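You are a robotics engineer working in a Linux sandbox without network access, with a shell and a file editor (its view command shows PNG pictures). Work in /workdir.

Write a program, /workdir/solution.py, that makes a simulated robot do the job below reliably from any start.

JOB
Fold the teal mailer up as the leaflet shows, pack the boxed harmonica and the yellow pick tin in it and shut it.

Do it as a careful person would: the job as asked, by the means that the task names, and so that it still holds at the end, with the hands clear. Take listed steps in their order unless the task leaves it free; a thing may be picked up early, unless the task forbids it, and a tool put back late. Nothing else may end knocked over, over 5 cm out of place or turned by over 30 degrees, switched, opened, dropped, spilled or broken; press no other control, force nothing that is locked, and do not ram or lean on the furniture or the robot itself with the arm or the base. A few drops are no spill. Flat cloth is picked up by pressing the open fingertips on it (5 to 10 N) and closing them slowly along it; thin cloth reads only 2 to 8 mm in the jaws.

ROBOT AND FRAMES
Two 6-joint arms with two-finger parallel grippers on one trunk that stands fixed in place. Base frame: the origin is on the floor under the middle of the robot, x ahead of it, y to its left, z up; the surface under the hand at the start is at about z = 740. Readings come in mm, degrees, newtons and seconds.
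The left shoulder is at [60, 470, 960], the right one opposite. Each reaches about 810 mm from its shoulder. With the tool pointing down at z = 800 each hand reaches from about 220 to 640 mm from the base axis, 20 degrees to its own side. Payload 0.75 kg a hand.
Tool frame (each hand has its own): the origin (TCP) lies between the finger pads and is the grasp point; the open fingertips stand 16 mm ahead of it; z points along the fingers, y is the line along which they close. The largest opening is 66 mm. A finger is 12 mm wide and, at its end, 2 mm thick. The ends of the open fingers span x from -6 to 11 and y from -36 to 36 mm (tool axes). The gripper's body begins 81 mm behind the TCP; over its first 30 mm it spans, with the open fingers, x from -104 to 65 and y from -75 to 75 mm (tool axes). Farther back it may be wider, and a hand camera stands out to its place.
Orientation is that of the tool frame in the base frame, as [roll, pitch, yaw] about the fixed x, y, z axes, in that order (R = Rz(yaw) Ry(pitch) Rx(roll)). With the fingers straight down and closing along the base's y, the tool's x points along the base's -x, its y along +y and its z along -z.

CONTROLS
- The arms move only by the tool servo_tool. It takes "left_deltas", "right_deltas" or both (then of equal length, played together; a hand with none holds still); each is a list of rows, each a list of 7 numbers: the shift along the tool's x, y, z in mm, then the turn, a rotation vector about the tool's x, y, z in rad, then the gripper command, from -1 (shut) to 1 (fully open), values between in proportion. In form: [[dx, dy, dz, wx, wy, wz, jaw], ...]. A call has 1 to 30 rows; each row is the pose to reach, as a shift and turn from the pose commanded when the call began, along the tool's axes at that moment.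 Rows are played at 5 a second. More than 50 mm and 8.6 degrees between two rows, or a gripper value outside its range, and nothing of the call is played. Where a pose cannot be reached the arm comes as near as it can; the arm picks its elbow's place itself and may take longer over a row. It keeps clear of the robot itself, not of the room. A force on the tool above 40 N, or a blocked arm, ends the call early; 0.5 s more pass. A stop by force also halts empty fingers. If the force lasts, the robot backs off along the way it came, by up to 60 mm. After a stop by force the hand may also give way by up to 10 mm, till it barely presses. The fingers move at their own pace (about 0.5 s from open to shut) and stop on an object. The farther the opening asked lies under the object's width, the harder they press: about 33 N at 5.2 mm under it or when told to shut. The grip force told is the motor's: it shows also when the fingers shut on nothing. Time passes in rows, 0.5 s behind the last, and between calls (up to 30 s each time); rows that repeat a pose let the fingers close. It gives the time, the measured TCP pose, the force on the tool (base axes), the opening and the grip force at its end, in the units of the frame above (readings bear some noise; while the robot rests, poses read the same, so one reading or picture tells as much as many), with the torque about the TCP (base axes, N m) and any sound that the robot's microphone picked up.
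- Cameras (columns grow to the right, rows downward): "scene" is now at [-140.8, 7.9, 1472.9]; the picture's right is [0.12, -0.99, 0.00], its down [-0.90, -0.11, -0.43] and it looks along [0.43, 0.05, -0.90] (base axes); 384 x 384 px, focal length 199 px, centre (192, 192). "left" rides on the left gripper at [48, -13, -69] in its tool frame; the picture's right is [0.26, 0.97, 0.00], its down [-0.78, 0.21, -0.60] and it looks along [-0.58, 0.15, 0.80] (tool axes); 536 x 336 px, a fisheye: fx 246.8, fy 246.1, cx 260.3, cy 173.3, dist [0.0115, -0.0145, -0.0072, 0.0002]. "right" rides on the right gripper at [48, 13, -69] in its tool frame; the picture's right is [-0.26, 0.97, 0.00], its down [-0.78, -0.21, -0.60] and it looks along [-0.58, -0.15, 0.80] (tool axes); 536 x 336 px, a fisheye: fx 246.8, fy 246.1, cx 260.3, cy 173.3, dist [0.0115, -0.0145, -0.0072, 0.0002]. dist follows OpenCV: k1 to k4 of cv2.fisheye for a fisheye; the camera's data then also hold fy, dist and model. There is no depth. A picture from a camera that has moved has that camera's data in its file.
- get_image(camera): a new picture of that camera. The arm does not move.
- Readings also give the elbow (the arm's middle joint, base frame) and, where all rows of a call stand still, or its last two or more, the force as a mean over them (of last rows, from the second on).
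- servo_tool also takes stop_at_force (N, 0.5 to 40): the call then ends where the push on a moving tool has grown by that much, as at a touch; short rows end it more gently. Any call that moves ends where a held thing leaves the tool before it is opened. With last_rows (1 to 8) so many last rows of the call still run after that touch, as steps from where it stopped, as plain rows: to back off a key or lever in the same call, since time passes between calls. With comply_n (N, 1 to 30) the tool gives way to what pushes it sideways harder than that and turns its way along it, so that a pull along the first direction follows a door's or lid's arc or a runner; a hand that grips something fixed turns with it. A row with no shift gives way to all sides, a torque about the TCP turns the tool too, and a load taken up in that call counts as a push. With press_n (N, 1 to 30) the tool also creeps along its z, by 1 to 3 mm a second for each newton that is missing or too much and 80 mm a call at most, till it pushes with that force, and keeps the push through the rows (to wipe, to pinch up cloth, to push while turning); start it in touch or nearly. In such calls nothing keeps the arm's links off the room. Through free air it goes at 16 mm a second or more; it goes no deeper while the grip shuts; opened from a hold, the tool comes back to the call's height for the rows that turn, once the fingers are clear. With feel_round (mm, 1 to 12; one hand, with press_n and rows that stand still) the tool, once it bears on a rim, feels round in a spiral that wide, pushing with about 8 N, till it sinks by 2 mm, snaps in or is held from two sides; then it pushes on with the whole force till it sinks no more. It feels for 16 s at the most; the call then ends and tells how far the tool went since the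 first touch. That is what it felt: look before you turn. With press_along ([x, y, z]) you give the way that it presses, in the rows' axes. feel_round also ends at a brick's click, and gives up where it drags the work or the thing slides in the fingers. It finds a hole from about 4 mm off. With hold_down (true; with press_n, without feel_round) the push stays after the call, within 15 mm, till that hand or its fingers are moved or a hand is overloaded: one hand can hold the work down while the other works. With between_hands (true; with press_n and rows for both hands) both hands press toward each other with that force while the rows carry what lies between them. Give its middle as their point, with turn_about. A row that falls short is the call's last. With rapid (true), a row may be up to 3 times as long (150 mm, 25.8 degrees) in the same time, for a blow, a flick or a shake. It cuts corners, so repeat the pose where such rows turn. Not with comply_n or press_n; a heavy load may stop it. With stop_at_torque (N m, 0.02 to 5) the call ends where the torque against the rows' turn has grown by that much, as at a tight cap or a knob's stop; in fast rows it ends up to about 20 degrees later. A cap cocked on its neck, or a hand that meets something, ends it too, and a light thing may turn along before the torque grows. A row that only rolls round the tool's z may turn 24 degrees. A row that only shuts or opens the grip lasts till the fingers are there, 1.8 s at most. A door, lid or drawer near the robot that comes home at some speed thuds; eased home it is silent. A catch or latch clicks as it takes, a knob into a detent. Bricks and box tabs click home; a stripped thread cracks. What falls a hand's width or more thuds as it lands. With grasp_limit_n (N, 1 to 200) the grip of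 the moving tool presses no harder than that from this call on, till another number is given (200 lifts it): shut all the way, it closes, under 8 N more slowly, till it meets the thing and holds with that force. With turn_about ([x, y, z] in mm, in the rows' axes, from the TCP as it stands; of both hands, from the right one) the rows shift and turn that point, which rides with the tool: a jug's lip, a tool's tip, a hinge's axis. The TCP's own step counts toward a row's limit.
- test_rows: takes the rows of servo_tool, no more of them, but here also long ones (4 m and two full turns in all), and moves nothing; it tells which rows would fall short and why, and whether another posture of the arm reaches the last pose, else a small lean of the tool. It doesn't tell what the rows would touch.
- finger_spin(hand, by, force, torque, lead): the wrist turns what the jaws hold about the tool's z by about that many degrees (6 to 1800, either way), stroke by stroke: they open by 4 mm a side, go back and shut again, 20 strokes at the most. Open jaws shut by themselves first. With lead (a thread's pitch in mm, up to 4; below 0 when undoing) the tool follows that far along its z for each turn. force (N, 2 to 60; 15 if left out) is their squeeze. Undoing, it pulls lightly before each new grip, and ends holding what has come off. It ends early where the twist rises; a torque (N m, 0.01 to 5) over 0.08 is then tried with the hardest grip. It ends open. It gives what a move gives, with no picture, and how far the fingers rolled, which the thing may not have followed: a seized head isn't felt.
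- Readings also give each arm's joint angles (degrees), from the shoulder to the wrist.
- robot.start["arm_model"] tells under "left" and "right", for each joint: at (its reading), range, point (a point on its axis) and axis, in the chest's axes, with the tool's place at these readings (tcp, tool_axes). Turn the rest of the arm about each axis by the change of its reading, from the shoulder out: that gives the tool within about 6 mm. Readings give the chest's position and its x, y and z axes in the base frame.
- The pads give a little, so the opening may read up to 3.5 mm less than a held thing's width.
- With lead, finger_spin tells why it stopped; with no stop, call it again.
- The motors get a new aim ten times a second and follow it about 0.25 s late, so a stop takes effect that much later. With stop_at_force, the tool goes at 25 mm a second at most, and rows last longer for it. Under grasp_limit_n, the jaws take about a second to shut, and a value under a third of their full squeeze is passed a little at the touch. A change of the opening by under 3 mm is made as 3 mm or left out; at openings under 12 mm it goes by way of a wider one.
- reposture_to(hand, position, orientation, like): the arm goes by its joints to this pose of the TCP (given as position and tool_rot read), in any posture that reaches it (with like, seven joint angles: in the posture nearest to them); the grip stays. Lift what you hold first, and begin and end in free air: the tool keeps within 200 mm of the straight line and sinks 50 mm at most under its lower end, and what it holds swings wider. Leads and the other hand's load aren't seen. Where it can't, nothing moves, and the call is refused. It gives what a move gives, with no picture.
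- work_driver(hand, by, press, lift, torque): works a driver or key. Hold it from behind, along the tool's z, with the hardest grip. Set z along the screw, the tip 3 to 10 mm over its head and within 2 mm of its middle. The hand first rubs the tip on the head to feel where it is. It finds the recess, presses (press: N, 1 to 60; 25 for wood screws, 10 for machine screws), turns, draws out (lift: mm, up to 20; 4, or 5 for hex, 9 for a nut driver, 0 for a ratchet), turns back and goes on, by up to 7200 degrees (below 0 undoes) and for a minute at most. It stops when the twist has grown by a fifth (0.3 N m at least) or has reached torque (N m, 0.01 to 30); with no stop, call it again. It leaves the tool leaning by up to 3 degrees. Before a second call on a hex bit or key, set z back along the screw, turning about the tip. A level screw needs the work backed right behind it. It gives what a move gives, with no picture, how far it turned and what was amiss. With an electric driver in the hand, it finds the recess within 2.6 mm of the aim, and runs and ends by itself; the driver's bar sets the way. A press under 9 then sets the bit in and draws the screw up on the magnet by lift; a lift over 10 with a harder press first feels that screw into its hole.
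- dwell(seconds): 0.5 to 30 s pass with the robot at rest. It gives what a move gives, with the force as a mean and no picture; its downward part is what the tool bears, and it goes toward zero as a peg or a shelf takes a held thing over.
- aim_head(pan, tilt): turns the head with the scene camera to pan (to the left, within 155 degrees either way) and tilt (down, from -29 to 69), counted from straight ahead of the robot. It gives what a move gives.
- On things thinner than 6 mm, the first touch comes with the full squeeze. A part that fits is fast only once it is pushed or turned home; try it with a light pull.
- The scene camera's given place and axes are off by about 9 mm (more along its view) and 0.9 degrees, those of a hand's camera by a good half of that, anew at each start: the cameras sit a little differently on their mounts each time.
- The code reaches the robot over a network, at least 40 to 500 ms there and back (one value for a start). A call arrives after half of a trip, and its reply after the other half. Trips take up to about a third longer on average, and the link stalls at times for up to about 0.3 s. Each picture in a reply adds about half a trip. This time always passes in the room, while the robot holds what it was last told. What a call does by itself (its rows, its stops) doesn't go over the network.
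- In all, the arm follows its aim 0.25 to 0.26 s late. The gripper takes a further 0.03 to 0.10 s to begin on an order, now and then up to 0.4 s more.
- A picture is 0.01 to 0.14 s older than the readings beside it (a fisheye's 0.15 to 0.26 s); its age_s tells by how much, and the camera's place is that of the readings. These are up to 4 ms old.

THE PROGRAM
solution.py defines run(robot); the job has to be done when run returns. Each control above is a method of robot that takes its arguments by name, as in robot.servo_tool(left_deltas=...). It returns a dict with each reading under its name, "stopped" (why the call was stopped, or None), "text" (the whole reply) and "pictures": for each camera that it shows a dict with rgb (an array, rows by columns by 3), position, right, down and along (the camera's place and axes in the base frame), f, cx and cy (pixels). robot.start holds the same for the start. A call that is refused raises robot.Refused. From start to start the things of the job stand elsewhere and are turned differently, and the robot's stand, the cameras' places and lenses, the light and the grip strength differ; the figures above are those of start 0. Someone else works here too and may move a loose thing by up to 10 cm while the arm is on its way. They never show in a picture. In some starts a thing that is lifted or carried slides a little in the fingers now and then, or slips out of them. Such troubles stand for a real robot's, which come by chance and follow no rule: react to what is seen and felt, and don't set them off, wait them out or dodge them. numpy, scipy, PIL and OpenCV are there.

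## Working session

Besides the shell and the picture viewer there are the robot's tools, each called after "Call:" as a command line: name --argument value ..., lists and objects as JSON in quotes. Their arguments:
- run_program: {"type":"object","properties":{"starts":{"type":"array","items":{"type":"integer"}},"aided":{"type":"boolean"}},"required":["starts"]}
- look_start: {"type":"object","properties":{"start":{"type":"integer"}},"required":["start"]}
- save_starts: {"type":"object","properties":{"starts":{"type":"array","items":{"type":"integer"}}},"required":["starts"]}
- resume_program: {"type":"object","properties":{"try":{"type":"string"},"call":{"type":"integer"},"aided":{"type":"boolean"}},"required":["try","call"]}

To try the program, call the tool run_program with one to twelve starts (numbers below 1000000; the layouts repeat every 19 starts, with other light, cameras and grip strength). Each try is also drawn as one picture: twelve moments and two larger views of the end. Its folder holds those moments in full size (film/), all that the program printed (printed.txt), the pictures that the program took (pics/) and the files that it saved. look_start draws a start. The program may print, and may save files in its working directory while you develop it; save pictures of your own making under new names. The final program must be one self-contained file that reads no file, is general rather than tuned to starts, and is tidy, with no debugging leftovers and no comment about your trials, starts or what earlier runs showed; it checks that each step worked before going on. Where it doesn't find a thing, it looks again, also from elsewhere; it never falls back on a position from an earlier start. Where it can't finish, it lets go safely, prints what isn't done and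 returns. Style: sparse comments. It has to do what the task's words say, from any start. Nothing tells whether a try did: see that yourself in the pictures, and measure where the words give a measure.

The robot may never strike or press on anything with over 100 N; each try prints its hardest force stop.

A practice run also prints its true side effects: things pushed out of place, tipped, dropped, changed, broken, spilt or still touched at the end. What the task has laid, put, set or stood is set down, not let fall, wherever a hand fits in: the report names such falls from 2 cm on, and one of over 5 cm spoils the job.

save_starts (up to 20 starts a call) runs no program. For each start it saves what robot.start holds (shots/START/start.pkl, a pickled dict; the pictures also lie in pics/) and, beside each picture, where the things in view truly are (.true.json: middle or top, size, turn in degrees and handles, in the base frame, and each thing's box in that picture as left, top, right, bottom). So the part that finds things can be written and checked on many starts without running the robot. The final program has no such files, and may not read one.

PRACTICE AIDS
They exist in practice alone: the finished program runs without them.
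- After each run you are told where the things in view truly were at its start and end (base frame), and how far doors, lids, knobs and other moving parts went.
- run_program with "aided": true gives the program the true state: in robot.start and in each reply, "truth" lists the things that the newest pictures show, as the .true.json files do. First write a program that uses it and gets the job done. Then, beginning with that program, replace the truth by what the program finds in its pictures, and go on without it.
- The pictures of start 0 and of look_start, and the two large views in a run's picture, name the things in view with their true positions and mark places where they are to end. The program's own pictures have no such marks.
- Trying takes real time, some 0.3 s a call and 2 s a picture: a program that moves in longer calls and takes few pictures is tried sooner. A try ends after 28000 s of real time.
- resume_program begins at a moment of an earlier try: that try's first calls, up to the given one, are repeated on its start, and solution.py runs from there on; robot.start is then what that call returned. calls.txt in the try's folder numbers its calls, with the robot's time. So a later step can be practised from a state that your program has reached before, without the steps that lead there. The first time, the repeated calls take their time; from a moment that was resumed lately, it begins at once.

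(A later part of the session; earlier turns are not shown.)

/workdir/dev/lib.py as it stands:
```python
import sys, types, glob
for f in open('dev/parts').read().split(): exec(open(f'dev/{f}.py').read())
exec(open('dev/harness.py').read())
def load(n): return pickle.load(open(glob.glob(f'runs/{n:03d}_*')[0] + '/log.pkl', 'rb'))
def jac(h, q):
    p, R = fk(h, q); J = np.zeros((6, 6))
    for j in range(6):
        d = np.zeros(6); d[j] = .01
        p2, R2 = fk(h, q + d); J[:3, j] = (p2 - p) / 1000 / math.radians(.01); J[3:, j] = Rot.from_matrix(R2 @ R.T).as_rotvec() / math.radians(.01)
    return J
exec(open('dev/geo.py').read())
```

```bash
cd /workdir; cat dev/bot.py dev/box.py dev/util.py dev/harness.py dev/mk.py
```

```text
TABLE = 740.0
TIP = np.array([3.6, 0, 15.7])
SLACK = np.array([.31, .62, .48, .15, .14, .2])
SAG = np.array([0, .15, 0, 0, .1, 0])
class Trouble(Exception): pass

class Arm:
    def __init__(s, h, r):
        s.h, s.side = h, SIDE[h]
        s.cmd = [np.array(r[h + '_position'], float), rpy(r[h + '_tool_rot'])]
        s.jaw = 1.0
        s.off, s.shift = np.zeros(6), np.zeros(3)
        c, R = cam_of(r['pictures'][h])
        s.told = ((c - s.cmd[0]) @ s.cmd[1], s.cmd[1].T @ R)
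        s.mount = mount(h)
        s.way = np.ones(6)
        s.trim = np.zeros(6)
        s.aim = s.wish = ik(h, *s.cmd)
        s.read(r)
    def read(s, r):
        h = s.h
        q = ik(h, np.array(r[h + '_position'], float), rpy(r[h + '_tool_rot']))
        s.q = q6(r[h + '_joint angles']) if q is None else q
        s.width = r[h + '_grip_width']
        s.force = np.array(r[h + '_ft_force'], float)
    def pose(s, q=None):
        p, R = fk(s.h, (s.q if q is None else q) + s.off)
        return p + s.shift + R @ TIP, R
    def goal(s): return s.pose(s.aim)
    def joints(s, p, R):
        q = ik(s.h, p - R @ TIP - s.shift, R)
        if q is None: return None
        q = q - s.off
        return q if q[1] < 68 and q[2] > 22 and 4 < q[4] < 123 and abs(q[5]) < 171 and abs(q[3]) < 171 else None
    def lead(s, q):
        """The command that brings the joints to q against their friction."""
        s.aim = q
        p, R = fk(s.h, q)
        R2 = rodr(s.trim[3:]) @ R
        w = ik(s.h, p + s.trim[:3] + (R - R2) @ TIP, R2)
        w = q if w is None else w
        d = w - s.wish
        s.way = np.where(abs(d) > .03, np.sign(d), s.way)
        s.wish = np.where(abs(d) > .03, w, s.wish)
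        return w + s.way * SLACK - SAG
    def learn(s, gain):
        (p, R), (g, G) = s.pose(), s.goal()
        s.trim = s.trim + gain * np.r_[np.clip(g - p, -8, 8), .5 * Rot.from_matrix(G @ R.T).as_rotvec()]
    def camera(s, q=None):
        p, R = s.pose(q)
        return p + R @ (s.mount[0] - TIP), R @ s.mount[1]

class Bot:
    def __init__(s, robot):
        s.robot = robot
        s.r = robot.start
        s.arms = {h: Arm(h, s.r) for h in SIDE}
        s.L, s.R = s.arms['left'], s.arms['right']
    def call(s, name, **kw):
        return getattr(s.robot, name)(**kw)
    def play(s, paths, **kw):
        """paths: for each arm, rows of (joint angles, jaw)"""
        n = len(next(iter(paths.values())))
        for i in range(0, n, 30):
            args = {}
            for a, path in paths.items():
                p0, R0 = a.cmd
                rows = []
                for q, jaw in path[i:i + 30]:
                    p, R = fk(a.h, q)
                    rows.append([*map(float, R0.T @ (p - p0)), *map(float, Rot.from_matrix(R0.T @ R).as_rotvec()), float(jaw)])
                args[a.h + '_deltas'] = rows
                a.cmd, a.jaw = [p, R], jaw
            s.r = s.call('servo_tool', **args, **kw)
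            for a in s.arms.values(): a.read(s.r)
            if s.r['stopped']:
                print('STOPPED', s.r['stopped'])
                return False
        return True
    def swing(s, targets, hold=1):
        T = {a: a.joints(p, R) for a, (p, R) in targets.items()}
        if any(q is None for q in T.values()): raise Trouble('a pose is out of reach')
        n = 1
        while True:
            paths = {a: [(a.aim + (q - a.aim) * k / n, a.jaw) for k in range(n + 1)] for a, q in T.items()}
            poses = [[fk(a.h, q) for q, _ in path] for a, path in paths.items()]
            if all(np.linalg.norm(u[0] - v[0]) < 38 and ang(u[1], v[1]) < 7.5 for P in poses for u, v in zip(P, P[1:])): break
            n += 1
        s.play({a: [(a.lead(q), j) for q, j in path[1:] + path[-1:] * hold] for a, path in paths.items()})
        if hold:
            for a in T: a.learn(.5)
    def follow(s, routes, step=25, turn=5, hold=0, **kw):
        """routes: for each arm, an equal number of (tip, orientation, jaw) to pass on straight lines."""
        at = {a: a.goal() for a in routes}
        paths = {a: [] for a in routes}
        for legs in zip(*routes.values()):
            n = max(max(math.ceil(np.linalg.norm(w[0] - at[a][0]) / step - 1e-6), math.ceil(ang(at[a][1], w[1]) / turn - 1e-6), 1) for a, w in zip(routes, legs))
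            for a, (p, R, jaw) in zip(routes, legs):
                p0, R0 = at[a]; v = Rot.from_matrix(R0.T @ R).as_rotvec()
                for k in range(1, n + 1):
                    q = a.joints(p0 + (p - p0) * k / n, R0 @ rodr(v * k / n))
                    if q is None: raise Trouble(f'the {a.h} hand cannot reach {p.round()}')
                    paths[a].append((q, jaw))
                at[a] = p, R
        return s.play({a: [(a.lead(q), j) for q, j in path + path[-1:] * hold] for a, path in paths.items()}, **kw)
    def settle(s, *arms, tol=1.2, tries=3):
        for k in range(tries + 1):
            off = [a for a in arms if np.linalg.norm(a.pose()[0] - a.goal()[0]) > tol]
            for a in arms: a.learn(.7)
            if not off or k == tries: break
            s.play({a: [(a.lead(a.aim), a.jaw)] for a in off})
    def look(s, a):
        pic = s.call('get_image', camera=a.h)['pictures'][a.h]
        c, R = cam_of(pic)
        R = R @ a.told[1].T
        q = ik(a.h, c - R @ a.told[0], Rot.from_matrix(R).as_matrix())
        pic['q'] = a.q if q is None else q
        return pic

def planar(x, y, yaw): return np.array([x, y, TABLE]), rot(Z, yaw)
def match_blank(pic, c, R, yaws, cell=4):
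    xs, ys = np.arange(-100, 860, cell), np.arange(-480, 480, cell)
    G = np.stack([*np.meshgrid(xs, ys, indexing='ij'), np.full((len(xs), len(ys)), TABLE + 2)], -1)
    P = (G - c) @ R
    uv = project(pic, P)
    H, W = pic['rgb'].shape[:2]
    t = sample(tealness(pic['rgb']), uv) * ((uv >= 0) & (uv <= [W - 1, H - 1])).all(-1) * (P[..., 2] > .3 * np.linalg.norm(P, axis=-1))
    seen = (1.0 * (t > .06) - (t < -.06)).astype(np.float32)
    half = np.concatenate(OUTLINE); poly = np.concatenate([half, half[::-1] * [1, -1]])
    n, best = 310 // cell, (-1, 0, 0, 0)
    for yaw in yaws:
        m = np.zeros((2 * n + 1, 2 * n + 1), np.uint8)
        cv2.fillPoly(m, [np.round((poly @ rot(Z, yaw)[:2, :2].T / cell + n)[:, ::-1] * 16).astype(np.int32)], 1, shift=4)
        k = (2.0 * m - cv2.dilate(m, np.ones((17, 17)))).astype(np.float32)
        sc = cv2.filter2D(seen, -1, k, borderType=cv2.BORDER_CONSTANT) / abs(k).sum()
        i, j = np.unravel_index(sc.argmax(), sc.shape)
        best = max(best, (sc[i, j], xs[i], ys[j], yaw))
    return best[0], np.array(best[1:], float)

def pointing(d, spin):
    d = np.array(d, float); d /= np.linalg.norm(d)
    ax = np.cross(-Z, d)
    return (rot(ax, math.degrees(math.acos(-d[2]))) if np.linalg.norm(ax) > 1e-6 else np.eye(3)) @ tool(spin)

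VIEWS = [((-40, 170, 190), (0, 0), -50), ((10, 110, 110), (.1, -.25), -130), ((20, 30, 120), (.3, -.7), -170), ((0, 40, 130), (.2, -.6), 0),
         ((-60, 60, 110), (-.35, -.35), 10), ((60, 170, 100), (-.2, .15), -70), ((-30, -10, 110), (0, -.4), -90)]
def calibrate(b):
    pic = b.robot.start['pictures']['scene']
    score, box = match_blank(pic, *cam_of(pic), range(-180, 180, 3))
    print('scene', score, box)
    shots = []
    for a in (b.L, b.R):
        o = b.R if a is b.L else b.L
        b.swing({o: (np.array([350, o.side * 320, 980.]), tool(-o.side * 50))}, hold=0)
        pics = []
        for p, d, spin in VIEWS:
            p = np.array([np.clip(box[0] + 30, 340, 370) + p[0], .5 * box[1] + a.side * p[1], TABLE + p[2]])
            R = pointing([d[0], a.side * d[1], -1], a.side * spin)
            while a.joints(p, R) is None: p[1] += 5 * a.side
            b.swing({a: (p, R)}, hold=2)
            pics.append(b.look(a))
        a.mount, ok = fit_mount(a.h, pics)
        print(a.h, 'mount', ok, (a.mount[0] - mount(a.h)[0]).round(1))
        shots += [(a, p) for p in pics]
    data = []
    for a, pic in shots:
        c, R = a.camera(pic['q'])
        pb, Rb = planar(*match_blank(pic, c, R, box[2] + np.arange(-12, 13, 3))[1])
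        c, R, n, e = fit_flat(pic, (c - pb) @ Rb, Rb.T @ R, sched=(30, 20, 12, 8, 5, 4, 3))
        print(a.h, n, e and round(e[3], 2))
        if n > 80: data.append((a, pic, *e[:3]))
    def res(v):
        pb, Rb = planar(*v[:3])
        for a, x in zip((b.L, b.R), v[3:].reshape(2, 9)): a.off, a.shift = x[:6], x[6:]
        out = [v[3:] * .5]
        for a, pic, Q, t, n in data:
            c, R = a.camera(pic['q'])
            out.append(((project(pic, (Q @ Rb.T + pb - c) @ R) - t) * n).sum(1))
        return np.concatenate(out)
    v = least_squares(res, np.r_[box, np.zeros(18)]).x
    v = least_squares(res, v, loss='soft_l1').x
    print('cal', np.median(abs(res(v))), v.round(2))
    b.box = v[:3]

def mirrored(half): return half + [(x, -y) for x, y in half[::-1]]
# name: parent, point of the crease, way from the crease into the panel, outline on the flat blank
PANELS = {
    'base': (None, None, None, mirrored([(-53.5, 88.3), (53.5, 88.3)])),
    'front': ('base', (-53.5, 0), (-1, 0), mirrored([(-104.5, 3), (-108, 8.5), (-114.6, 10.5), (-114.6, 84.8), (-53.5, 84.8)])),
    'back': ('base', (53.5, 0), (1, 0), mirrored([(53.5, 84.8), (114.6, 84.8)])),
    'lid': ('back', (114.6, 0), (1, 0), mirrored([(114.6, 77), (218.5, 77)])),
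    'tuck': ('lid', (218.5, 0), (1, 0), mirrored([(218.5, 72.3), (253, 72.3), (261, 70.8), (267.4, 66.5), (271.8, 60), (273.3, 52)]))}
for h, s in SIDE.items():
    ear = [(57, 84.8), (61, 134), (98, 134), (111.5, 110), (113, 84.8)]
    for name, parent, y, line in (
            ('front ear', 'front', 84.8, [(-x, y) for x, y in ear[::-1]]), ('back ear', 'back', 84.8, ear),
            ('outer', 'base', 88.3, [(-55, 88.3), (-55, 149.2), (55, 149.2), (55, 88.3)]),
            ('top', h + ' outer', 149.2, [(-52, 149.2), (-51.5, 156.3), (51.5, 156.3), (52, 149.2)]),
            ('inner', h + ' top', 156.3, [(-51.5, 156.3), (-48, 216), (48, 216), (51.5, 156.3)]),
            ('wing', 'lid', 77, [(118, 77), (120, 87), (124, 96), (131, 106), (140, 114.5), (150, 121.7), (162, 129), (194, 129), (211.5, 80), (212, 77)])):
        PANELS[f'{h} {name}'] = (parent, (0, s * y), (0, s), [(x, s * y) for x, y in line[::s]])
CARD = 1.5

class Box:
    def __init__(s, x, y, yaw):
        s.at = np.array([x, y, yaw], float)
        s.fold = dict.fromkeys(list(PANELS)[1:], 0.0)
    def frames(s, fold=None, at=None):
        """For each panel (R, t), which take a point of the flat blank to its place in the room."""
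        x, y, yaw = s.at if at is None else at
        fold = {**s.fold, **(fold or {})}
        F = {'base': (rot(Z, yaw), np.array([x, y, TABLE]))}
        for name, (parent, p, d, _) in PANELS.items():
            if parent:
                R, t = F[parent]
                G, p = rot([d[1], -d[0], 0], fold[name]), np.array([*p, CARD])
                F[name] = R @ G, t + R @ (p - G @ p)
        return F
    def place(s, p, R=np.eye(3), on='base', **fold):
        G, t = s.frames({k.replace('_', ' '): v for k, v in fold.items()})[on]
        return t + G @ np.array(p, float), G @ R
def W(b, p, R=None):
    pb, Rb = planar(*b.box)
    return (pb + Rb @ np.array(p, float), Rb @ R)
def retruth(b):
    t = truth(b.last).get('box')
    if t: b.box = np.array([t[0] + 1.2, t[1] + 4.4, t[3]])
    b.m = Box(*b.box)
def ear_grip(box, h, th, ph, psi, flip, at=(92, 116)):
    s = SIDE[h]
    u = np.array([math.sin(math.radians(psi)), s * math.cos(math.radians(psi)), 0])
    z = -u; y = Z * flip; R = np.array([np.cross(y, z), y, z]).T
    return box.place([at[0], s * at[1], CARD], R, h + ' back ear', back=th, **{h + ' back ear': ph})

import base64, copy
np.set_printoptions(suppress=True, linewidth=220, precision=2)
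LOG = []
SHORT = {'front wall': 'F', 'back wall': 'B', 'lid': 'lid', 'tuck flap': 'tuck'}
for _s in ('left', 'right'):
    for _n, _k in (('front ear', 'fe'), ('back ear', 'be'), ('outer wall', 'o'), ('wall top', 't'), ('inner wall', 'i'), ('lid wing', 'w')): SHORT[f'{_s} {_n}'] = _s[0].upper() + _k
def truth(r):
    T = {}
    for t in r.get('truth') or []:
        n = t['name'].replace('teal mailer ', '')
        if n in SHORT: T[SHORT[n]] = t['now']
        elif n == 'teal mailer': T['box'] = (*t['centre'], t['yaw'] + 90, t['tilt'])
        elif n != 'inside': T[n[:6]] = (*t['centre'], t['yaw'])
    return T
def _call(s, name, **kw):
    r = getattr(s.robot, name)(**kw)
    s.n = getattr(s, 'n', 0) + 1
    s.last = r
    LOG.append(dict(n=s.n, name=name, kw=kw, r=r, arms=copy.deepcopy(s.arms), box=copy.deepcopy(getattr(s, 'box', None))))
    extra = [l for l in r['text'].split('\n') if not l.startswith(('time_s', 'left_', 'right_', 'chest', 'head', 'left joints', 'right joints', 'taken'))]
    if extra: print('TEXT', s.n, extra)
    return r
Bot.call = _call
STATES = {}
def mark(b, name):
    STATES[name] = pickle.dumps({k: v for k, v in b.__dict__.items() if k not in ('robot', 'r', 'last')})
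    print('MARK', name, b.n)
def show(b, tag='', arms=(), all=False):
    T = truth(b.last)
    print(b.n, tag, *[f'{a.h[0]}:{(a.pose()[0] - planar(*b.box)[0]) @ rot(Z, b.box[2])} e{a.pose()[0] - a.goal()[0]} F{a.force} w{a.width}' for a in arms],
          ' '.join(f'{k}={v}' for k, v in sorted(T.items()) if k == 'box' or (not isinstance(v, tuple) and (abs(v) > .6 or all)) or (isinstance(v, tuple) and all)))
def resume(robot):
    b = Bot.__new__(Bot)
    import io
    class U(pickle.Unpickler):
        def find_class(s, m, n): return globals()[n] if n in ('Arm', 'Box', 'Bot') else super().find_class(m, n)
    b.__dict__.update(U(io.BytesIO(base64.b64decode(STATE))).load())
    b.robot, b.r, b.last = robot, robot.start, robot.start
    for a in b.arms.values(): a.read(b.r)
    return b
import sys, types
_m = types.ModuleType('devmod'); sys.modules['devmod'] = _m
for _n in ('Arm', 'Box'):
    if _n in globals(): globals()[_n].__module__ = 'devmod'; setattr(_m, _n, globals()[_n])
def run(robot):
    b = resume(robot) if STATE else Bot(robot)
    try: main(b)
    except Exception:
        import traceback; print(traceback.format_exc()[-900:])
    finally:
        pickle.dump(LOG, open('log.pkl', 'wb')); pickle.dump(STATES, open('states.pkl', 'wb'))
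import sys, pickle, base64, glob
# mk.py experiment.py [run-number call|mark]
argv = sys.argv[:]
parts = open('dev/parts').read().split()
src = ''.join(open(f'dev/{f}.py').read() for f in parts + ['harness'])
st = ''
if len(argv) > 2:
    d = glob.glob(f'runs/{int(argv[2]):03d}_*')[0]
    S = pickle.load(open(d + '/states.pkl', 'rb'))
    if argv[3].isdigit():
        if int(argv[3]) in S: raw = S[int(argv[3])]
        else:
            exec(open('dev/lib.py').read())
            e = [e for e in load(int(argv[2])) if e['n'] == int(argv[3])][0]
            raw = pickle.dumps(dict(arms=e['arms'], L=e['arms']['left'], R=e['arms']['right'], box=e['box'], n=e['n']))
    else:
        raw = S[argv[3]]
    st = base64.b64encode(raw).decode()
    print(d, [l for l in open(d + '/printed.txt') if l.startswith('MARK ' + argv[3] + ' ')])
open('solution.py', 'w').write(src + f'\nSTATE = {st!r}\n' + ''.join(open(f).read() for f in argv[1].split(',')))
compile(open('solution.py').read(), 'solution.py', 'exec')
```

```bash
cd /workdir; cat dev/geo.py dev/lib.py dev/mont.py; ls runs
```

```text
from scipy.spatial import ConvexHull
def cuboid(x, y, z): return np.array([[a, b, c] for a in x for b in y for c in z], float)
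def hand_hulls(w):
    H = {}
    for s in (1, -1):
        P = []
        for k, xa, xb, ya, yb in ((0, -1.2, 8.5, 0, 2.2), (60, -23.1, 20.7, 6.1, 27.8), (97, -25, 25, 8, 30)):
            P += [[x, s * (w / 2 + y), 15.7 - k] for x in (xa, xb) for y in (ya, yb)]
        H['f+' if s > 0 else 'f-'] = np.array(P)
    H['rail'] = cuboid((-15, 17), (-75, 75), (-80, -106))
    H['mount'] = cuboid((-104, -62), (-23, 23), (-97, -150))
    H['arm'] = cuboid((-62, -20), (-23, 23), (-118, -155))
    H['cam'] = cuboid((36, 66), (-26, 26), (-64, -92))
    H['body'] = cuboid((-27, 29), (-33, 33), (-106, -215))
    return {k: v - TIP for k, v in H.items()}
def dense(P, ds=6):
    h = ConvexHull(P); out = []
    for tri in P[h.simplices]:
        n = int(max(np.linalg.norm(tri - np.roll(tri, 1, 0), axis=1)) / ds) + 1
        out += [tri[0] + (tri[1] - tri[0]) * i / n + (tri[2] - tri[0]) * j / n for i in range(n + 1) for j in range(n + 1 - i)]
    return np.unique(np.round(out), axis=0), h.equations
_HC = {}
def hand(w):
    w = round(w)
    if w not in _HC: _HC[w] = {k: (*dense(v, 8), v) for k, v in hand_hulls(w).items()}
    return _HC[w]
def panel_points(ds=3):
    out = {}
    for n, (_, _, _, line) in PANELS.items():
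        L = np.array(line, np.float32); lo, hi = L.min(0), L.max(0)
        P = [(x, y) for x in np.arange(lo[0], hi[0], ds) for y in np.arange(lo[1], hi[1], ds) if cv2.pointPolygonTest(L, (float(x), float(y)), False) >= 0]
        for a, c in zip(L, np.roll(L, 1, 0)): P += list(np.linspace(a, c, int(np.linalg.norm(a - c) / 1.5) + 2))
        out[n] = np.c_[np.array(P), np.full(len(P), CARD)]
    return out
PP = panel_points()
def sdist(P, eq): return (P @ eq[:, :3].T + eq[:, 3]).max(1).min()
def clear(h, p, R, w, box=None, fold=None, other=None, lim=12):
    """near things of a hand pose"""
    out = {}
    q = ik(h, p - R @ TIP, R)
    if q is None: out['REACH'] = 0
    elif not (q[1] < 66 and q[2] > 28 and 8 < q[4] < 120 and abs(q[5]) < 166 and abs(q[3]) < 166): out['JOINT'] = tuple(q.round().astype(int).tolist())
    H = hand(w)
    for k, (P, eq, V) in H.items():
        Q = P @ R.T + p
        z = (V @ R.T + p)[:, 2].min() - TABLE
        if z < lim and (k[0] != 'f' or z < -1): out[k + '/table'] = round(z)
        d = np.maximum(Q[:, 0] - 165, Q[:, 2] - 835).min()
        if d < lim: out[k + '/plate'] = round(d)
        if box is not None:
            for n, (G, t) in box.frames(fold).items():
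                d = sdist((PP[n] @ G.T + t - p) @ R, eq) - CARD
                if d < (lim if k[0] != 'f' else 3): out[k + '/' + n] = round(d)
        if other is not None:
            p2, R2, w2 = other
            for k2, (_, eq2, _) in hand(w2).items():
                d = sdist((Q - p2) @ R2, eq2)
                if d < lim + 8: out[k + '/o' + k2] = round(d)
    return out
def draw(box, hands, fold=None, views=((0, 90), (-90, 0), (180, 0), (-130, 30)), sc=1.0, size=420):
    faces = []
    for n, (G, t) in box.frames(fold).items():
        L = np.array(PANELS[n][3]); faces.append((np.c_[L, np.full(len(L), CARD)] @ G.T + t, (150, 150, 40)))
    for p, R, w in hands:
        for k, V in hand_hulls(w).items():
            Q = V @ R.T + p
            faces += [(Q[s], (60, 60, 200) if k == 'cam' else (110, 110, 110)) for s in ConvexHull(V).simplices]
    ims = []
    for az, el in views:
        d = rot(Z, az) @ rot(Y, -el) @ X if el != 90 else Z
        r = np.cross(Z, d) if el != 90 else -Y
        r /= np.linalg.norm(r); u = np.cross(d, r)
        im = np.full((size, size, 3), 235, np.uint8); zb = np.full((size, size), -1e9); c0 = np.r_[box.at[:2], TABLE + 70]
        gx, gy = np.meshgrid(np.arange(size), np.arange(size))
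        for P, col in faces:
            Q = np.c_[(P - c0) @ r * sc + size / 2, -(P - c0) @ u * sc + size / 2, (P - c0) @ d]
            m = np.zeros((size, size), np.uint8); cv2.fillPoly(m, [np.round(Q[:, :2]).astype(np.int32)], 1)
            e = np.zeros((size, size), np.uint8)
            if col[0] == 150: cv2.polylines(e, [np.round(Q[:, :2]).astype(np.int32)], True, 1)
            k = np.linalg.lstsq(np.c_[Q[:, :2], np.ones(len(Q))], Q[:, 2], rcond=1e-6)[0]
            z = np.clip(k[0] * gx + k[1] * gy + k[2], Q[:, 2].min(), Q[:, 2].max())
            n = np.linalg.svd(P - P.mean(0))[2][2]
            w = (m > 0) & (z > zb); zb[w] = z[w]; im[w] = np.array(col) * (.6 + .4 * abs(n @ np.array([.3, .5, .81]))); im[w & (e > 0)] = 0
        if el == 0: cv2.line(im, (0, int(size / 2 + 70 * sc)), (size, int(size / 2 + 70 * sc)), (0, 100, 200))
        ims.append(im)
    return np.hstack(ims)
import sys, types, glob
for f in open('dev/parts').read().split(): exec(open(f'dev/{f}.py').read())
exec(open('dev/harness.py').read())
def load(n): return pickle.load(open(glob.glob(f'runs/{n:03d}_*')[0] + '/log.pkl', 'rb'))
def jac(h, q):
    p, R = fk(h, q); J = np.zeros((6, 6))
    for j in range(6):
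        d = np.zeros(6); d[j] = .01
        p2, R2 = fk(h, q + d); J[:3, j] = (p2 - p) / 1000 / math.radians(.01); J[3:, j] = Rot.from_matrix(R2 @ R.T).as_rotvec() / math.radians(.01)
    return J
exec(open('dev/geo.py').read())
import sys, cv2, numpy as np
# usage: mont.py out cols scale files...   (hand pictures are turned upright with flag r)
out, cols, sc = sys.argv[1], int(sys.argv[2]), float(sys.argv[3])
fl = sys.argv[4:]
r = fl[0] == 'r'
if r: fl = fl[1:]
ims = []
for f in fl:
    im = cv2.imread(f)
    if r and 'scene' not in f: im = im[::-1, ::-1].copy()
    im = cv2.resize(im, None, fx=sc, fy=sc, interpolation=cv2.INTER_CUBIC if sc > 1 else cv2.INTER_AREA)
    cv2.putText(im, f.split('/')[-1][:-4], (4, 14), 0, 0.5, (0, 255, 255), 1)
    ims.append(im)
H = max(i.shape[0] for i in ims); W = max(i.shape[1] for i in ims)
ims = [np.pad(i, ((0, H - i.shape[0]), (0, W - i.shape[1]), (0, 0))) for i in ims]
while len(ims) % cols: ims.append(ims[0] * 0)
cv2.imwrite(out, np.vstack([np.hstack(ims[k:k + cols]) for k in range(0, len(ims), cols)]))
002_start3
003_start4
004_start4
005_start3
006_start4
007_start4
008_start4
009_start4
010_start4
011_start4
012_start4
013_start4
014_start4
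015_start4
016_start4
017_start4
```

```bash
cd /workdir; for f in e9 e10 e11 e12 e13 e14; do echo "## $f"; cat dev/$f.py; done; ls runs/016_start4 runs/016_start4/film; cat shots/4/pics/*scene.true.json | head -c 3500
```

```text
## e9
def W(b, p, R=None):
    pb, Rb = planar(*b.box)
    return (pb + Rb @ np.array(p, float), Rb @ R)
def retruth(b):
    t = truth(b.last).get('box')
    if t: b.box = np.array([t[0] + 1.2, t[1] + 4.4, t[3]])
def probe(b, a, pts):
    p0, R0 = a.cmd; rows = []
    for p, R in pts:
        p = np.array(p, float) - R @ TIP
        rows.append([*map(float, R0.T @ (p - p0)), *map(float, Rot.from_matrix(R0.T @ R).as_rotvec()), 1.])
    r = b.robot.test_rows(**{a.h + '_deltas': rows})
    print('PROBE', r['text'][:600])
def main(b):
    L, R = b.L, b.R
    for a in (L, R): a.way = np.ones(6); a.trim = np.zeros(6); a.wish = a.aim
    Rr = rot(X, 20) @ tool(90)
    f = np.zeros(3)
    b.swing({R: W(b, [70, -50, 50], Rr)}, hold=2)
    b.follow({R: [(*W(b, [70, -50, 12], Rr), 1)]}, hold=1)
    b.settle(R); show(b, 'R', [R])
    b.follow({R: [(*W(b, [70, -50, -16], Rr), 1)]}, step=4, hold=1); show(b, 'R', [R])
    retruth(b)
    x, hy, ln = 85, 84.8, 49.2
    def P(y, z, tilt=15, j=1):
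        Rl = rot(X, -tilt) @ tool(0)
        return (*W(b, np.array([x, y, z]) - Rl @ [0, 3 + 15 * (j + 1), 0], Rl), j)
    A = lambda r, t, d=0, **k: P(hy + r * math.cos(math.radians(t)) + d * math.sin(math.radians(t)), 1.5 + r * math.sin(math.radians(t)) - d * math.cos(math.radians(t)), **k)
    b.swing({L: P(hy + ln + 12, 40)[:2]}, hold=2)
    b.follow({L: [P(hy + ln + 8, 6)]}, hold=1); b.settle(L); show(b, 'L', [L])
    b.follow({L: [P(hy + ln + 5, -1), P(hy + ln - 9, -1)]}, step=2); show(b, 'in', [L])
    b.follow({L: [A(ln - 11, t) for t in range(5, 61, 5)]}, step=3); show(b, 'lift', [L])
    if truth(b.last)['Lbe'] < 20: return
    retruth(b); b.follow({L: [A(ln + 8, 60), A(ln + 12, 40, j=-1, tilt=45), A(ln + 12, 10, j=-1, tilt=45)]}, step=5); show(b, f'off', [L])
    b.follow({L: [A(ln - 6, 10, j=-1, tilt=45)]}, step=5); show(b, f'under', [L])
    r, t0 = ln - 10, 20
    for top in (90, 110, 130, 150, 165, 178):
        b.follow({L: [A(r, t, 2, j=-1, tilt=45) for t in list(range(t0, top, 10)) + [top]]}, step=7, hold=1); show(b, f'fold {top}', [L])
        t0 = top // 2 - 10
        b.follow({L: [A(r, t, 2, j=-1, tilt=45) for t in range(top, t0 - 1, -10)]}, step=7, hold=2); show(b, f'back')
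    b.call('dwell', seconds=30); show(b, 'wait')
    b.look(L)
    b.follow({L: [P(hy + 20, 75, 10, -1), P(hy - 30, 75, 10, -1), P(hy - 30, 38, 10, -1)]}); show(b, 'over', [L])
    for top in (70, 50, 30):
        b.follow({L: [A(r, t, -2, j=-1, tilt=0) for t in range(120, top - 1, -10)]}, step=7, hold=1); show(b, f'unfold {top}', [L])
        b.follow({L: [A(r, t, -2, j=-1, tilt=0) for t in range(top, 121, 10)]}, step=7, hold=2); show(b, f'back')
## e10
def W(b, p, R=None):
    pb, Rb = planar(*b.box)
    return (pb + Rb @ np.array(p, float), Rb @ R)
def retruth(b):
    t = truth(b.last).get('box')
    if t: b.box = np.array([t[0] + 1.2, t[1] + 4.4, t[3]])
def main(b):
    L, R = b.L, b.R
    for a in (L, R): a.way = np.ones(6); a.trim = np.zeros(6); a.wish = a.aim
    Rr = rot(X, 20) @ tool(90)
    b.swing({R: W(b, [70, -50, 50], Rr)}, hold=2)
    b.follow({R: [(*W(b, [70, -50, 12], Rr), 1)]}, hold=1)
    b.settle(R)
    b.follow({R: [(*W(b, [70, -50, -8], Rr), 1)]}, step=4, hold=1); show(b, 'R', [R])
    x, hy, ln = 80, 84.8, 49.2
    def P(y, z, tilt, j=1):
        Rl = rot(X, -tilt) @ tool(0)
        return (*W(b, np.array([x, y, z]) - Rl @ [0, 33 * (j + 1) / 2, 0], Rl), j)
    b.swing({L: P(146, 40, 10)[:2]}, hold=2)
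    for tilt, over, zz, mode in ((10, 6, -1, 0), (10, 11, -1, 0), (25, 11, -1, 0), (45, 11, -1, 0), (10, 8, -3, 0), (10, 5, -1, 2), (25, 8, -1, 2), (10, 5, -1, 1)):
        retruth(b)
        b.follow({L: [P(144, 15, tilt), P(141, 6, tilt)]}, hold=1); b.settle(L)
        b.follow({L: [P(140, zz, tilt)]}, step=3)
        if mode == 0:
            b.follow({L: [P(134 - over, zz, tilt)]}, step=3); show(b, f'in {tilt} {over} {zz}', [L])
            b.follow({L: [P(134 - over - 2, 12, tilt)]}, step=2); show(b, 'up', [L])
            b.follow({L: [P(134 - over, 3, tilt), P(142, 3, tilt)]}, step=4)
        if mode == 1:
            b.follow({L: [P(134, zz, tilt)]}, step=3)
            d = (L.cmd[1].T @ rot(Z, b.box[2]) @ [0, -1, 0]).tolist()
            b.follow({L: [P(134, zz, tilt)] * 8}, press_n=over, press_along=d); show(b, f'in press {tilt} {over}', [L])
            b.follow({L: [P(134, 12, tilt)]}, step=2, press_n=over, press_along=d); show(b, 'up', [L])
            b.follow({L: [P(134, 3, tilt), P(156, 3, tilt)]}, step=4)
            L.cmd = [np.array(b.r['left_position'], float), rpy(b.r['left_tool_rot'])]
        if mode == 2:
            b.follow({L: [P(137, zz, tilt)]}, step=3)
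            b.follow({L: [(*P(137, zz, tilt)[:2], -1)] * 3}, grasp_limit_n=over); show(b, f'in jaw {tilt} {over}', [L])
            b.follow({L: [(*P(137, 12, tilt)[:2], -1)]}, step=2); show(b, 'up', [L])
            b.follow({L: [(*P(137, 3, tilt)[:2], -1), P(140, 3, tilt), P(144, 3, tilt)]}, step=4, grasp_limit_n=200)
## e11
def main(b):
    L, R = b.L, b.R
    retruth(b)
    x, hy, ln = 85, 84.8, 49.2
    def P(y, z, tilt=45, j=-1):
        Rl = rot(X, -tilt) @ tool(0)
        return (*W(b, np.array([x, y, z]) - Rl @ [0, 3 + 15 * (j + 1), 0], Rl), j)
    A = lambda r, t, d=0, **k: P(hy + r * math.cos(math.radians(t)) + d * math.sin(math.radians(t)), 1.5 + r * math.sin(math.radians(t)) - d * math.cos(math.radians(t)), **k)
    r, t0 = ln - 10, 20
    g = lambda: truth(b.last)['Lbe']
    for top, hold in ((70, 0), (70, 0), (70, 20), (110, 0), (110, 0), (110, 0), (110, 20), (140, 0), (140, 5), (140, 20)):
        b.follow({L: [A(r, t, 2) for t in list(range(t0, top, 10)) + [top]]}, step=14, hold=1); v = [g()]
        if hold: b.call('dwell', seconds=hold); v.append(g())
        t0 = top // 2 - 25
        b.follow({L: [A(r, t, 2) for t in range(top, t0 - 1, -10)]}, step=14, hold=1); v.append(g())
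        b.call('dwell', seconds=3); v.append(g())
        print(top, hold, v)
    b.follow({R: [(R.goal()[0] + [0, 0, 40], R.goal()[1], 1), (*W(b, [0, -160, 30], rot(X, 20) @ tool(90)), 1), (*W(b, [0, -160, -8], rot(X, 20) @ tool(90)), 1)]}, step=12)
    retruth(b)
    b.follow({L: [P(hy + 35, 75, 0), P(hy - 30, 75, 0), P(hy - 30, 38, 0)]}); show(b, 'over', [L])
    for top in (60, 45, 30, 15):
        b.follow({L: [A(44, t, -4, tilt=0) for t in range(120, top - 1, -15)]}, step=14, hold=1); v = [g()]
        b.follow({L: [A(44, t, -4, tilt=0) for t in range(top, 121, 15)]}, step=14, hold=2); print('unfold', top, v, g())
    b.follow({L: [P(hy + 35, 95, 0)]})
## e12
def main(b):
    L, R = b.L, b.R
    retruth(b)
    E = lambda th, ph, j=-1, at=(86, 112): (*ear_grip(b.m, 'left', th, ph, 33, -1, at), j)
    b.swing({L: E(0, 55, at=(110, 150))[:2]}); b.follow({L: [E(0, 50, 0, at=(105, 140))]}, hold=2)
    b.follow({L: [E(0, 50, 0)]}, step=8); b.settle(L); show(b, 'at', [L]); b.look(L)
    b.follow({L: [E(0, 50)]}, hold=3); show(b, 'grip', [L])
    b.follow({R: [(R.goal()[0] + [0, 0, 30], R.goal()[1], 1)]})
    b.swing({R: (np.array([340, -200, 880.]), pointing([.3, .8, -.6], -90))})
    mark(b, 'grip')
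    for th, ph in ((20, 45), (45, 35), (70, 20), (90, 10), (105, 5), (120, 0), (135, -5), (120, 0), (105, 5), (90, 10), (75, 20)):
        b.follow({L: [E(th, ph)]}, turn=3, hold=2); show(b, f'{th} {ph}', [L])
        if th in (90, 135): b.look(R)
        if th == 135: b.call('dwell', seconds=10); show(b, 'wait')
    b.follow({L: [E(90, 10)]}, turn=3, hold=2)
    b.follow({L: [E(90, 10, 1)]}, hold=5); show(b, 'open', [L]); b.look(R)
## e13
def main(b):
    L, R = b.L, b.R
    retruth(b)
    L.aim = ik('left', *L.cmd) - L.way * SLACK + SAG
    p, G = L.goal()
    b.follow({L: [(p, G, .3)]}, hold=5); show(b, 'open', [L]); b.look(R)
    b.follow({L: [(p - 45 * G[:, 2], G, .3)]}, hold=5); show(b, 'away', [L]); b.look(R)
    b.call('dwell', seconds=10); show(b, 'wait')
    retruth(b)
    b.follow({L: [(p - 45 * G[:, 2] + [0, 30, 60], G, -1)]})
    Rl = rot(X, -45) @ tool(-90)
    b.swing({L: (W(b, [130, 190, 70], Rl))})
    def A(t, y=65, r=42, d=4): return (*b.m.place([53.5 + r, y, CARD - d], np.eye(3), 'back', back=t)[:1], Rl, -1)
    b.follow({L: [A(40, 170), A(40, 100)]}, step=10); show(b, 'behind', [L])
    t0 = 40
    for top, hold in ((90, 0), (110, 0), (130, 0), (150, 0), (150, 10)):
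        b.follow({L: [A(t, 65 if t > 70 else 85) for t in range(t0, top + 1, 10)]}, step=7, hold=2); show(b, f'fold {top}', [L])
        if hold: b.call('dwell', seconds=hold); show(b, 'held')
        if top == 150: b.look(R)
        t0 = 70
        b.follow({L: [A(t) for t in range(top, t0 - 1, -10)]}, step=7, hold=4); show(b, 'back')
## e14
def main(b):
    L, R = b.L, b.R
    retruth(b)
    p, G = L.goal()
    b.follow({L: [(p + [0, 60, 90], G, -1)]})
    Rr = rot(X, 25) @ tool(90)
    b.swing({R: W(b, [-10, -50, 70], Rr)}, hold=2)
    b.follow({R: [(*W(b, [-10, -50, -8], Rr), 1)]}, step=6, hold=1); show(b, 'R', [R])
    retruth(b)
    Rl = rot(X, -40) @ rot(Y, -25) @ tool(-60)
    A = lambda x, y, d: (b.m.place([x, y, CARD + d], np.eye(3), 'back', back=36.5)[0], Rl, -1)
    b.swing({L: A(178, 130, 50)[:2]})
    b.follow({L: [A(178, 120, 10)]}, hold=1); show(b, 'over', [L], all=True)
    for d in (-5, -15, -25):
        b.follow({L: [A(178, 120, d)]}, step=5, hold=2); show(b, f'wing {d}', [L])
    b.follow({L: [A(178, 120, 30), A(205, 50, 30), A(205, 50, 5)]}, step=12); show(b, 'off')
    for d in (-10, -25, -45):
        b.follow({L: [A(205, 50, d)]}, step=5, hold=2); show(b, f'lid {d}', [L])
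    b.follow({L: [A(205, 50, 30), A(205, 120, 60)]}, step=12); show(b, 'off')
    b.follow({R: [(R.goal()[0] + [0, -30, 90], Rr, -1)]})
    b.swing({R: (np.array([330, -70, 880.]), tool(0)), L: (np.array([330, 110, 975.]), pointing([0, -1, -.35], -90))}, hold=2)
    for yaw in (0, 45, 90, 135):
        b.swing({R: (np.array([330, -70, 880.]), tool(yaw))}, hold=2); b.look(L)
runs/016_start4:
calls.txt
film
film.png
log.pkl
pics
printed.txt
solution.py
states.pkl

runs/016_start4/film:
00_281s.png
01_301s.png
02_301s.png
03_317s.png
04_317s.png
05_335s.png
06_335s.png
07_354s.png
08_354s.png
09_374s.png
10_374s.png
11_390s.png
{"time_s": 0.0, "things": [{"name": "teal mailer", "centre": [334.0, 8.0, 741.0], "size": [176.0, 107.0, 3.0], "yaw": -81.0, "tilt": 0, "foot_top_z": [740.0, 743.0], "box": [175, 169, 216, 192]}, {"name": "boxed harmonica", "centre": [427.0, 414.0, 750.0], "size": [108.0, 34.0, 21.0], "yaw": -150.0, "tilt": 0, "foot_top_z": [740.0, 761.0], "box": [105, 148, 119, 169]}, {"name": "teal mailer inside", "top": [338.0, 9.0, 743.0], "size": [132.0, 80.0], "yaw": -81.0}, {"name": "yellow pick tin", "centre": [335.0, -280.0, 748.0], "size": [50.0, 50.0, 16.0], "yaw": -90.0, "tilt": 0, "foot_top_z": [740.0, 756.0], "box": [253, 178, 266, 189]}, {"name": "teal mailer right front ear", "centre": [269.0, -111.0, 741.0], "handles": [[276.0, -129.0, 741.0]], "moves": "turns", "axis": [-0.99, -0.15, 0.0], "pivot": [263.0, -88.0, 741.0], "now": -0.0, "shut_open": [90.0, 0.0], "box": [216, 189, 228, 201]}, {"name": "teal mailer left inner wall", "centre": [306.0, 192.0, 741.0], "handles": [[302.0, 214.0, 741.0]], "moves": "turns", "axis": [0.99, 0.15, 0.0], "pivot": [310.0, 163.0, 741.0], "now": 0.0, "shut_open": [90.0, 0.0], "box": [147, 174, 161, 193]}, {"name": "teal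 mailer left wall top", "centre": [311.0, 160.0, 741.0], "moves": "turns", "axis": [0.99, 0.15, 0.0], "pivot": [312.0, 156.0, 741.0], "now": 0.0, "shut_open": [90.0, 0.0]}, {"name": "teal mailer front wall", "centre": [252.0, -4.0, 741.0], "moves": "turns", "axis": [-0.15, 0.99, 0.0], "pivot": [281.0, 0.0, 741.0], "now": 0.0, "shut_open": [90.0, 0.0], "box": [177, 189, 218, 203]}, {"name": "teal mailer right outer wall", "centre": [352.0, -109.0, 741.0], "moves": "turns", "axis": [-0.99, -0.15, 0.0], "pivot": [348.0, -79.0, 741.0], "now": -0.0, "shut_open": [90.0, 0.0], "box": [213, 168, 230, 190]}, {"name": "teal mailer left back ear", "centre": [399.0, 128.0, 741.0], "handles": [[393.0, 145.0, 741.0]], "moves": "turns", "axis": [0.99, 0.15, 0.0], "pivot": [405.0, 105.0, 741.0], "now": 0.0, "shut_open": [90.0, 0.0], "box": [165, 162, 176, 172]}, {"name": "teal mailer left outer wall", "centre": [316.0, 126.0, 741.0], "moves": "turns", "axis": [0.99, 0.15, 0.0], "pivot": [321.0, 96.0, 741.0], "now": -0.0, "shut_open": [90.0, 0.0], "box": [162, 172, 176, 194]}, {"name": "teal mailer right wall top", "centre": [358.0, -143.0, 741.0], "moves": "turns", "axis": [-0.99, -0.15, 0.0], "pivot": [357.0, -139.0, 741.0], "now": 0.0, "shut_open": [90.0, 0.0]}, {"name": "teal mailer right inner wall", "centre": [363.0, -176.0, 741.0], "handles": [[366.0, -198.0, 741.0]], "moves": "turns", "axis": [-0.99, -0.15, 0.0], "pivot": [358.0, -146.0, 741.0], "now": 0.0, "shut_open": [90.0, 0.0], "box": [227, 169, 244, 188]}, {"name": "teal mailer left lid wing", "centre": [484.0, 132.0, 741.0], "handles": [[491.0, 155.0, 741.0]], "moves": "turns", "axis": [0.99, 0.15, 0.0], "pivot": [485.0, 110.0, 741.0], "now": 0.0, "shut_open": [90.0, 0.0], "box": [166, 146, 177, 161]}, {"name": "teal mailer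 right back ear", "centre": [432.0, -86.0, 741.0], "handles": [[431.0, -104.0, 741.0]], "moves": "turns", "axis": [-0.99, -0.15, 0.0], "pivot": [431.0, -63.0, 741.0], "now": 0.0, "shut_open": [90.0, 0.0], "box": [211, 159, 222, 169]}, {"name": "teal mailer left front ear", "centre": [236.0, 103.0, 741.0], "handles": [[237.0, 121.0, 741.0]], "moves": "turns", "axis": [0.99, 0.15, 0.0], "pivot": [238.0, 79.0, 741.0], "now": -0.0, "shut_open": [90.0, 0.0], "box": [166, 193, 178, 202]}]}
```

View /workdir/start0/pics/000_scene.png

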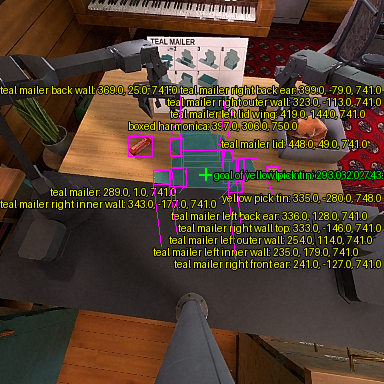

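View /workdir/runs/016_start4/film.png

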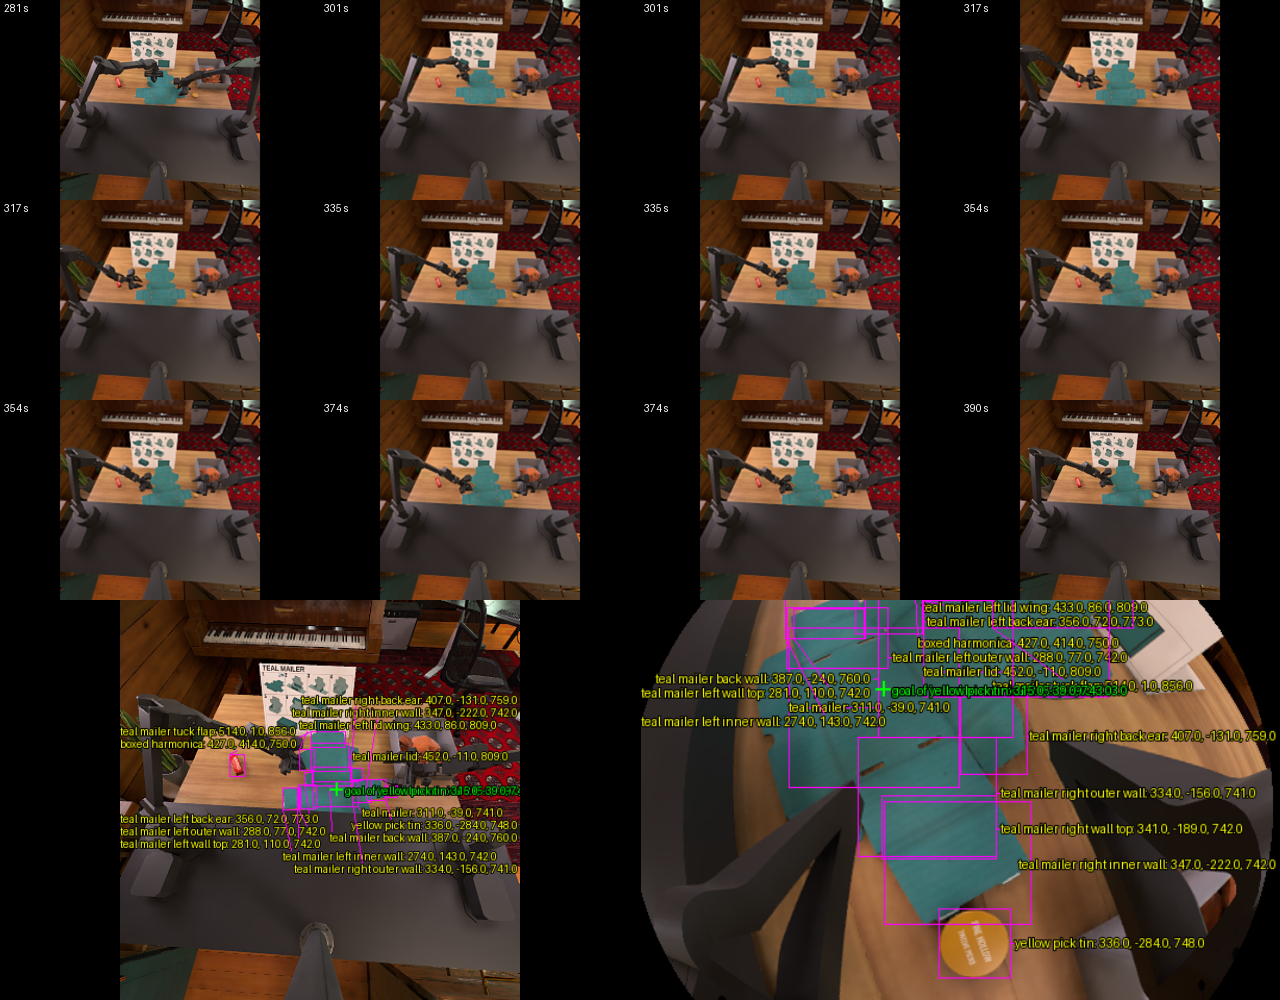

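```bash
cd /workdir; ls v | head -80; tail -30 runs/017_start4/printed.txt; tail -22 runs/016_start4/printed.txt
```

```text
D.pkl
all.png
l.png
m.png
poses.pkl
s0.png
127 R r:[ -7.04 -44.77   5.33] e[ 1.91  5.7  13.33] F[ -8.1 -13.   25.6] w66.1 B=36.5 F=1.1 Lbe=49.7 box=(313.0, -35.0, 741.0, 11.0, 0)
129 over l:[148.56 120.44  83.71] e[0.83 0.61 0.12] F[-5.3  3.9  4.9] w0.0 B=36.5 F=1.1 Lbe=49.7 Lw=-0.0 Rbe=0.0 Rfe=0.5 Ri=0.4 Ro=0.0 Rt=0.1 Rw=0.0 box=(313.0, -34.0, 741.0, 11.0, 0) boxed =(427.0, 414.0, 750.0, -150.0) lid=-0.0 tuck=0.0 yellow=(336.0, -284.0, 748.0, -89.0)
130 wing -5 l:[156.13 120.47  72.08] e[-0.5   0.38  0.55] F[-4.7  3.7  6.2] w0.0 B=32.0 F=1.1 Lbe=49.7 box=(313.0, -34.0, 741.0, 11.0, 0)
131 wing -15 l:[161.16 120.14  64.41] e[-1.35 -0.12  0.91] F[-5.7  4.2  4.7] w0.0 B=28.1 F=1.1 Lbe=49.7 box=(313.0, -34.0, 741.0, 11.0, 0)
132 wing -25 l:[169.28 119.19  57.24] e[ 0.96 -0.63  1.78] F[-4.4  3.7  5.2] w0.0 B=24.0 F=1.1 Lbe=49.7 Lw=-1.5 box=(314.0, -34.0, 741.0, 11.0, 0) lid=-0.8
133 off B=27.9 F=1.1 Lbe=49.7 Lw=-1.6 box=(314.0, -33.0, 741.0, 11.0, 0) lid=-0.9
134 lid -10 l:[180.21  49.41  84.07] e[-0.89 -0.77  0.49] F[-7.2  4.7  7.2] w0.0 B=27.9 F=1.1 Lbe=49.7 Lw=-1.6 box=(314.0, -33.0, 741.0, 11.0, 0) lid=-0.9
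135 lid -25 l:[189.68  49.04  72.41] e[-0.29 -1.04  0.89] F[-6.2  4.2  6.3] w0.0 B=25.9 F=1.1 Lbe=49.7 Lw=-1.6 box=(314.0, -33.0, 741.0, 11.0, 0) lid=-0.9
136 lid -45 l:[200.85  49.6   55.9 ] e[-1.1  -0.62  0.46] F[-6.8  3.7  6.5] w0.0 B=19.2 F=1.1 Lbe=49.7 Lw=-1.5 box=(314.0, -33.0, 741.0, 11.0, 0) lid=-1.8
137 off B=27.3 F=1.1 Lbe=49.7 Lw=-1.5 box=(314.0, -33.0, 741.0, 11.0, 0) lid=-1.8
104 open l:[ 49.11 111.52  42.57] e[ 0.2  -0.56  3.64] F[ 5.9 -4.1 -8.1] w42.6 B=37.4 Lbe=42.8 Lfe=0.7 box=(330.0, 17.0, 741.0, 6.0, 0)
106 away l:[ 43.66 149.12  67.05] e[ 1.41 -0.19  3.84] F[ 5.8 -4.7 -7.3] w42.6 B=37.4 Lbe=42.8 Lfe=0.7 box=(330.0, 17.0, 741.0, 6.0, 0)
108 wait B=37.4 Lbe=42.8 Lfe=0.7 box=(330.0, 17.0, 741.0, 6.0, 0)
111 behind l:[ 89.99 101.17  27.27] e[1.61 1.35 1.84] F[-6.7  5.3  3.6] w0.0 B=37.4 Lbe=45.4 Lfe=0.7 box=(330.0, 15.0, 741.0, 6.0, 0)
112 fold 90 l:[59.74 67.16 43.55] e[2.   2.38 0.05] F[ 9.5 -4.2 -6.9] w0.0 B=36.9 Lbe=55.0 Lfe=0.7 box=(315.0, -26.0, 742.0, 9.0, 0)
113 back B=36.9 Lbe=51.6 box=(314.0, -28.0, 742.0, 9.0, 0)
114 fold 110 l:[45.32 67.47 43.51] e[2.16 2.71 1.17] F[ 9.4 -4.6 -6.2] w0.0 B=36.9 Lbe=52.0 Lfe=0.7 box=(311.0, -33.0, 741.0, 12.0, 0)
115 back B=36.9 Lbe=51.6 box=(311.0, -34.0, 742.0, 11.0, 0)
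116 fold 130 l:[33.89 66.61 37.85] e[4.13 2.06 1.61] F[1.9 0.3 2.6] w0.0 B=36.6 Lbe=46.6 Lfe=0.7 box=(307.0, -41.0, 742.0, 13.0, 0)
117 back B=36.6 Lbe=47.0 box=(308.0, -40.0, 743.0, 13.0, 2)
118 fold 150 l:[22.95 67.18 27.15] e[3.57 2.57 1.19] F[ 2.1 -0.8  3.8] w0.0 B=36.6 Lbe=47.7 Lfe=0.7 box=(308.0, -41.0, 742.0, 13.0, 0)
120 back B=36.5 Lbe=49.4 box=(310.0, -40.0, 742.0, 12.0, 0)
121 fold 150 l:[23.37 66.88 27.42] e[4.02 2.31 1.46] F[2.9 0.1 3.9] w0.0 B=36.5 Lbe=49.4 Lfe=0.7 box=(310.0, -40.0, 742.0, 12.0, 0)
122 held B=36.5 Lbe=49.4 Lfe=0.7 box=(310.0, -40.0, 742.0, 12.0, 0)
124 back B=36.5 Lbe=49.7 box=(311.0, -39.0, 741.0, 11.0, 0)
```

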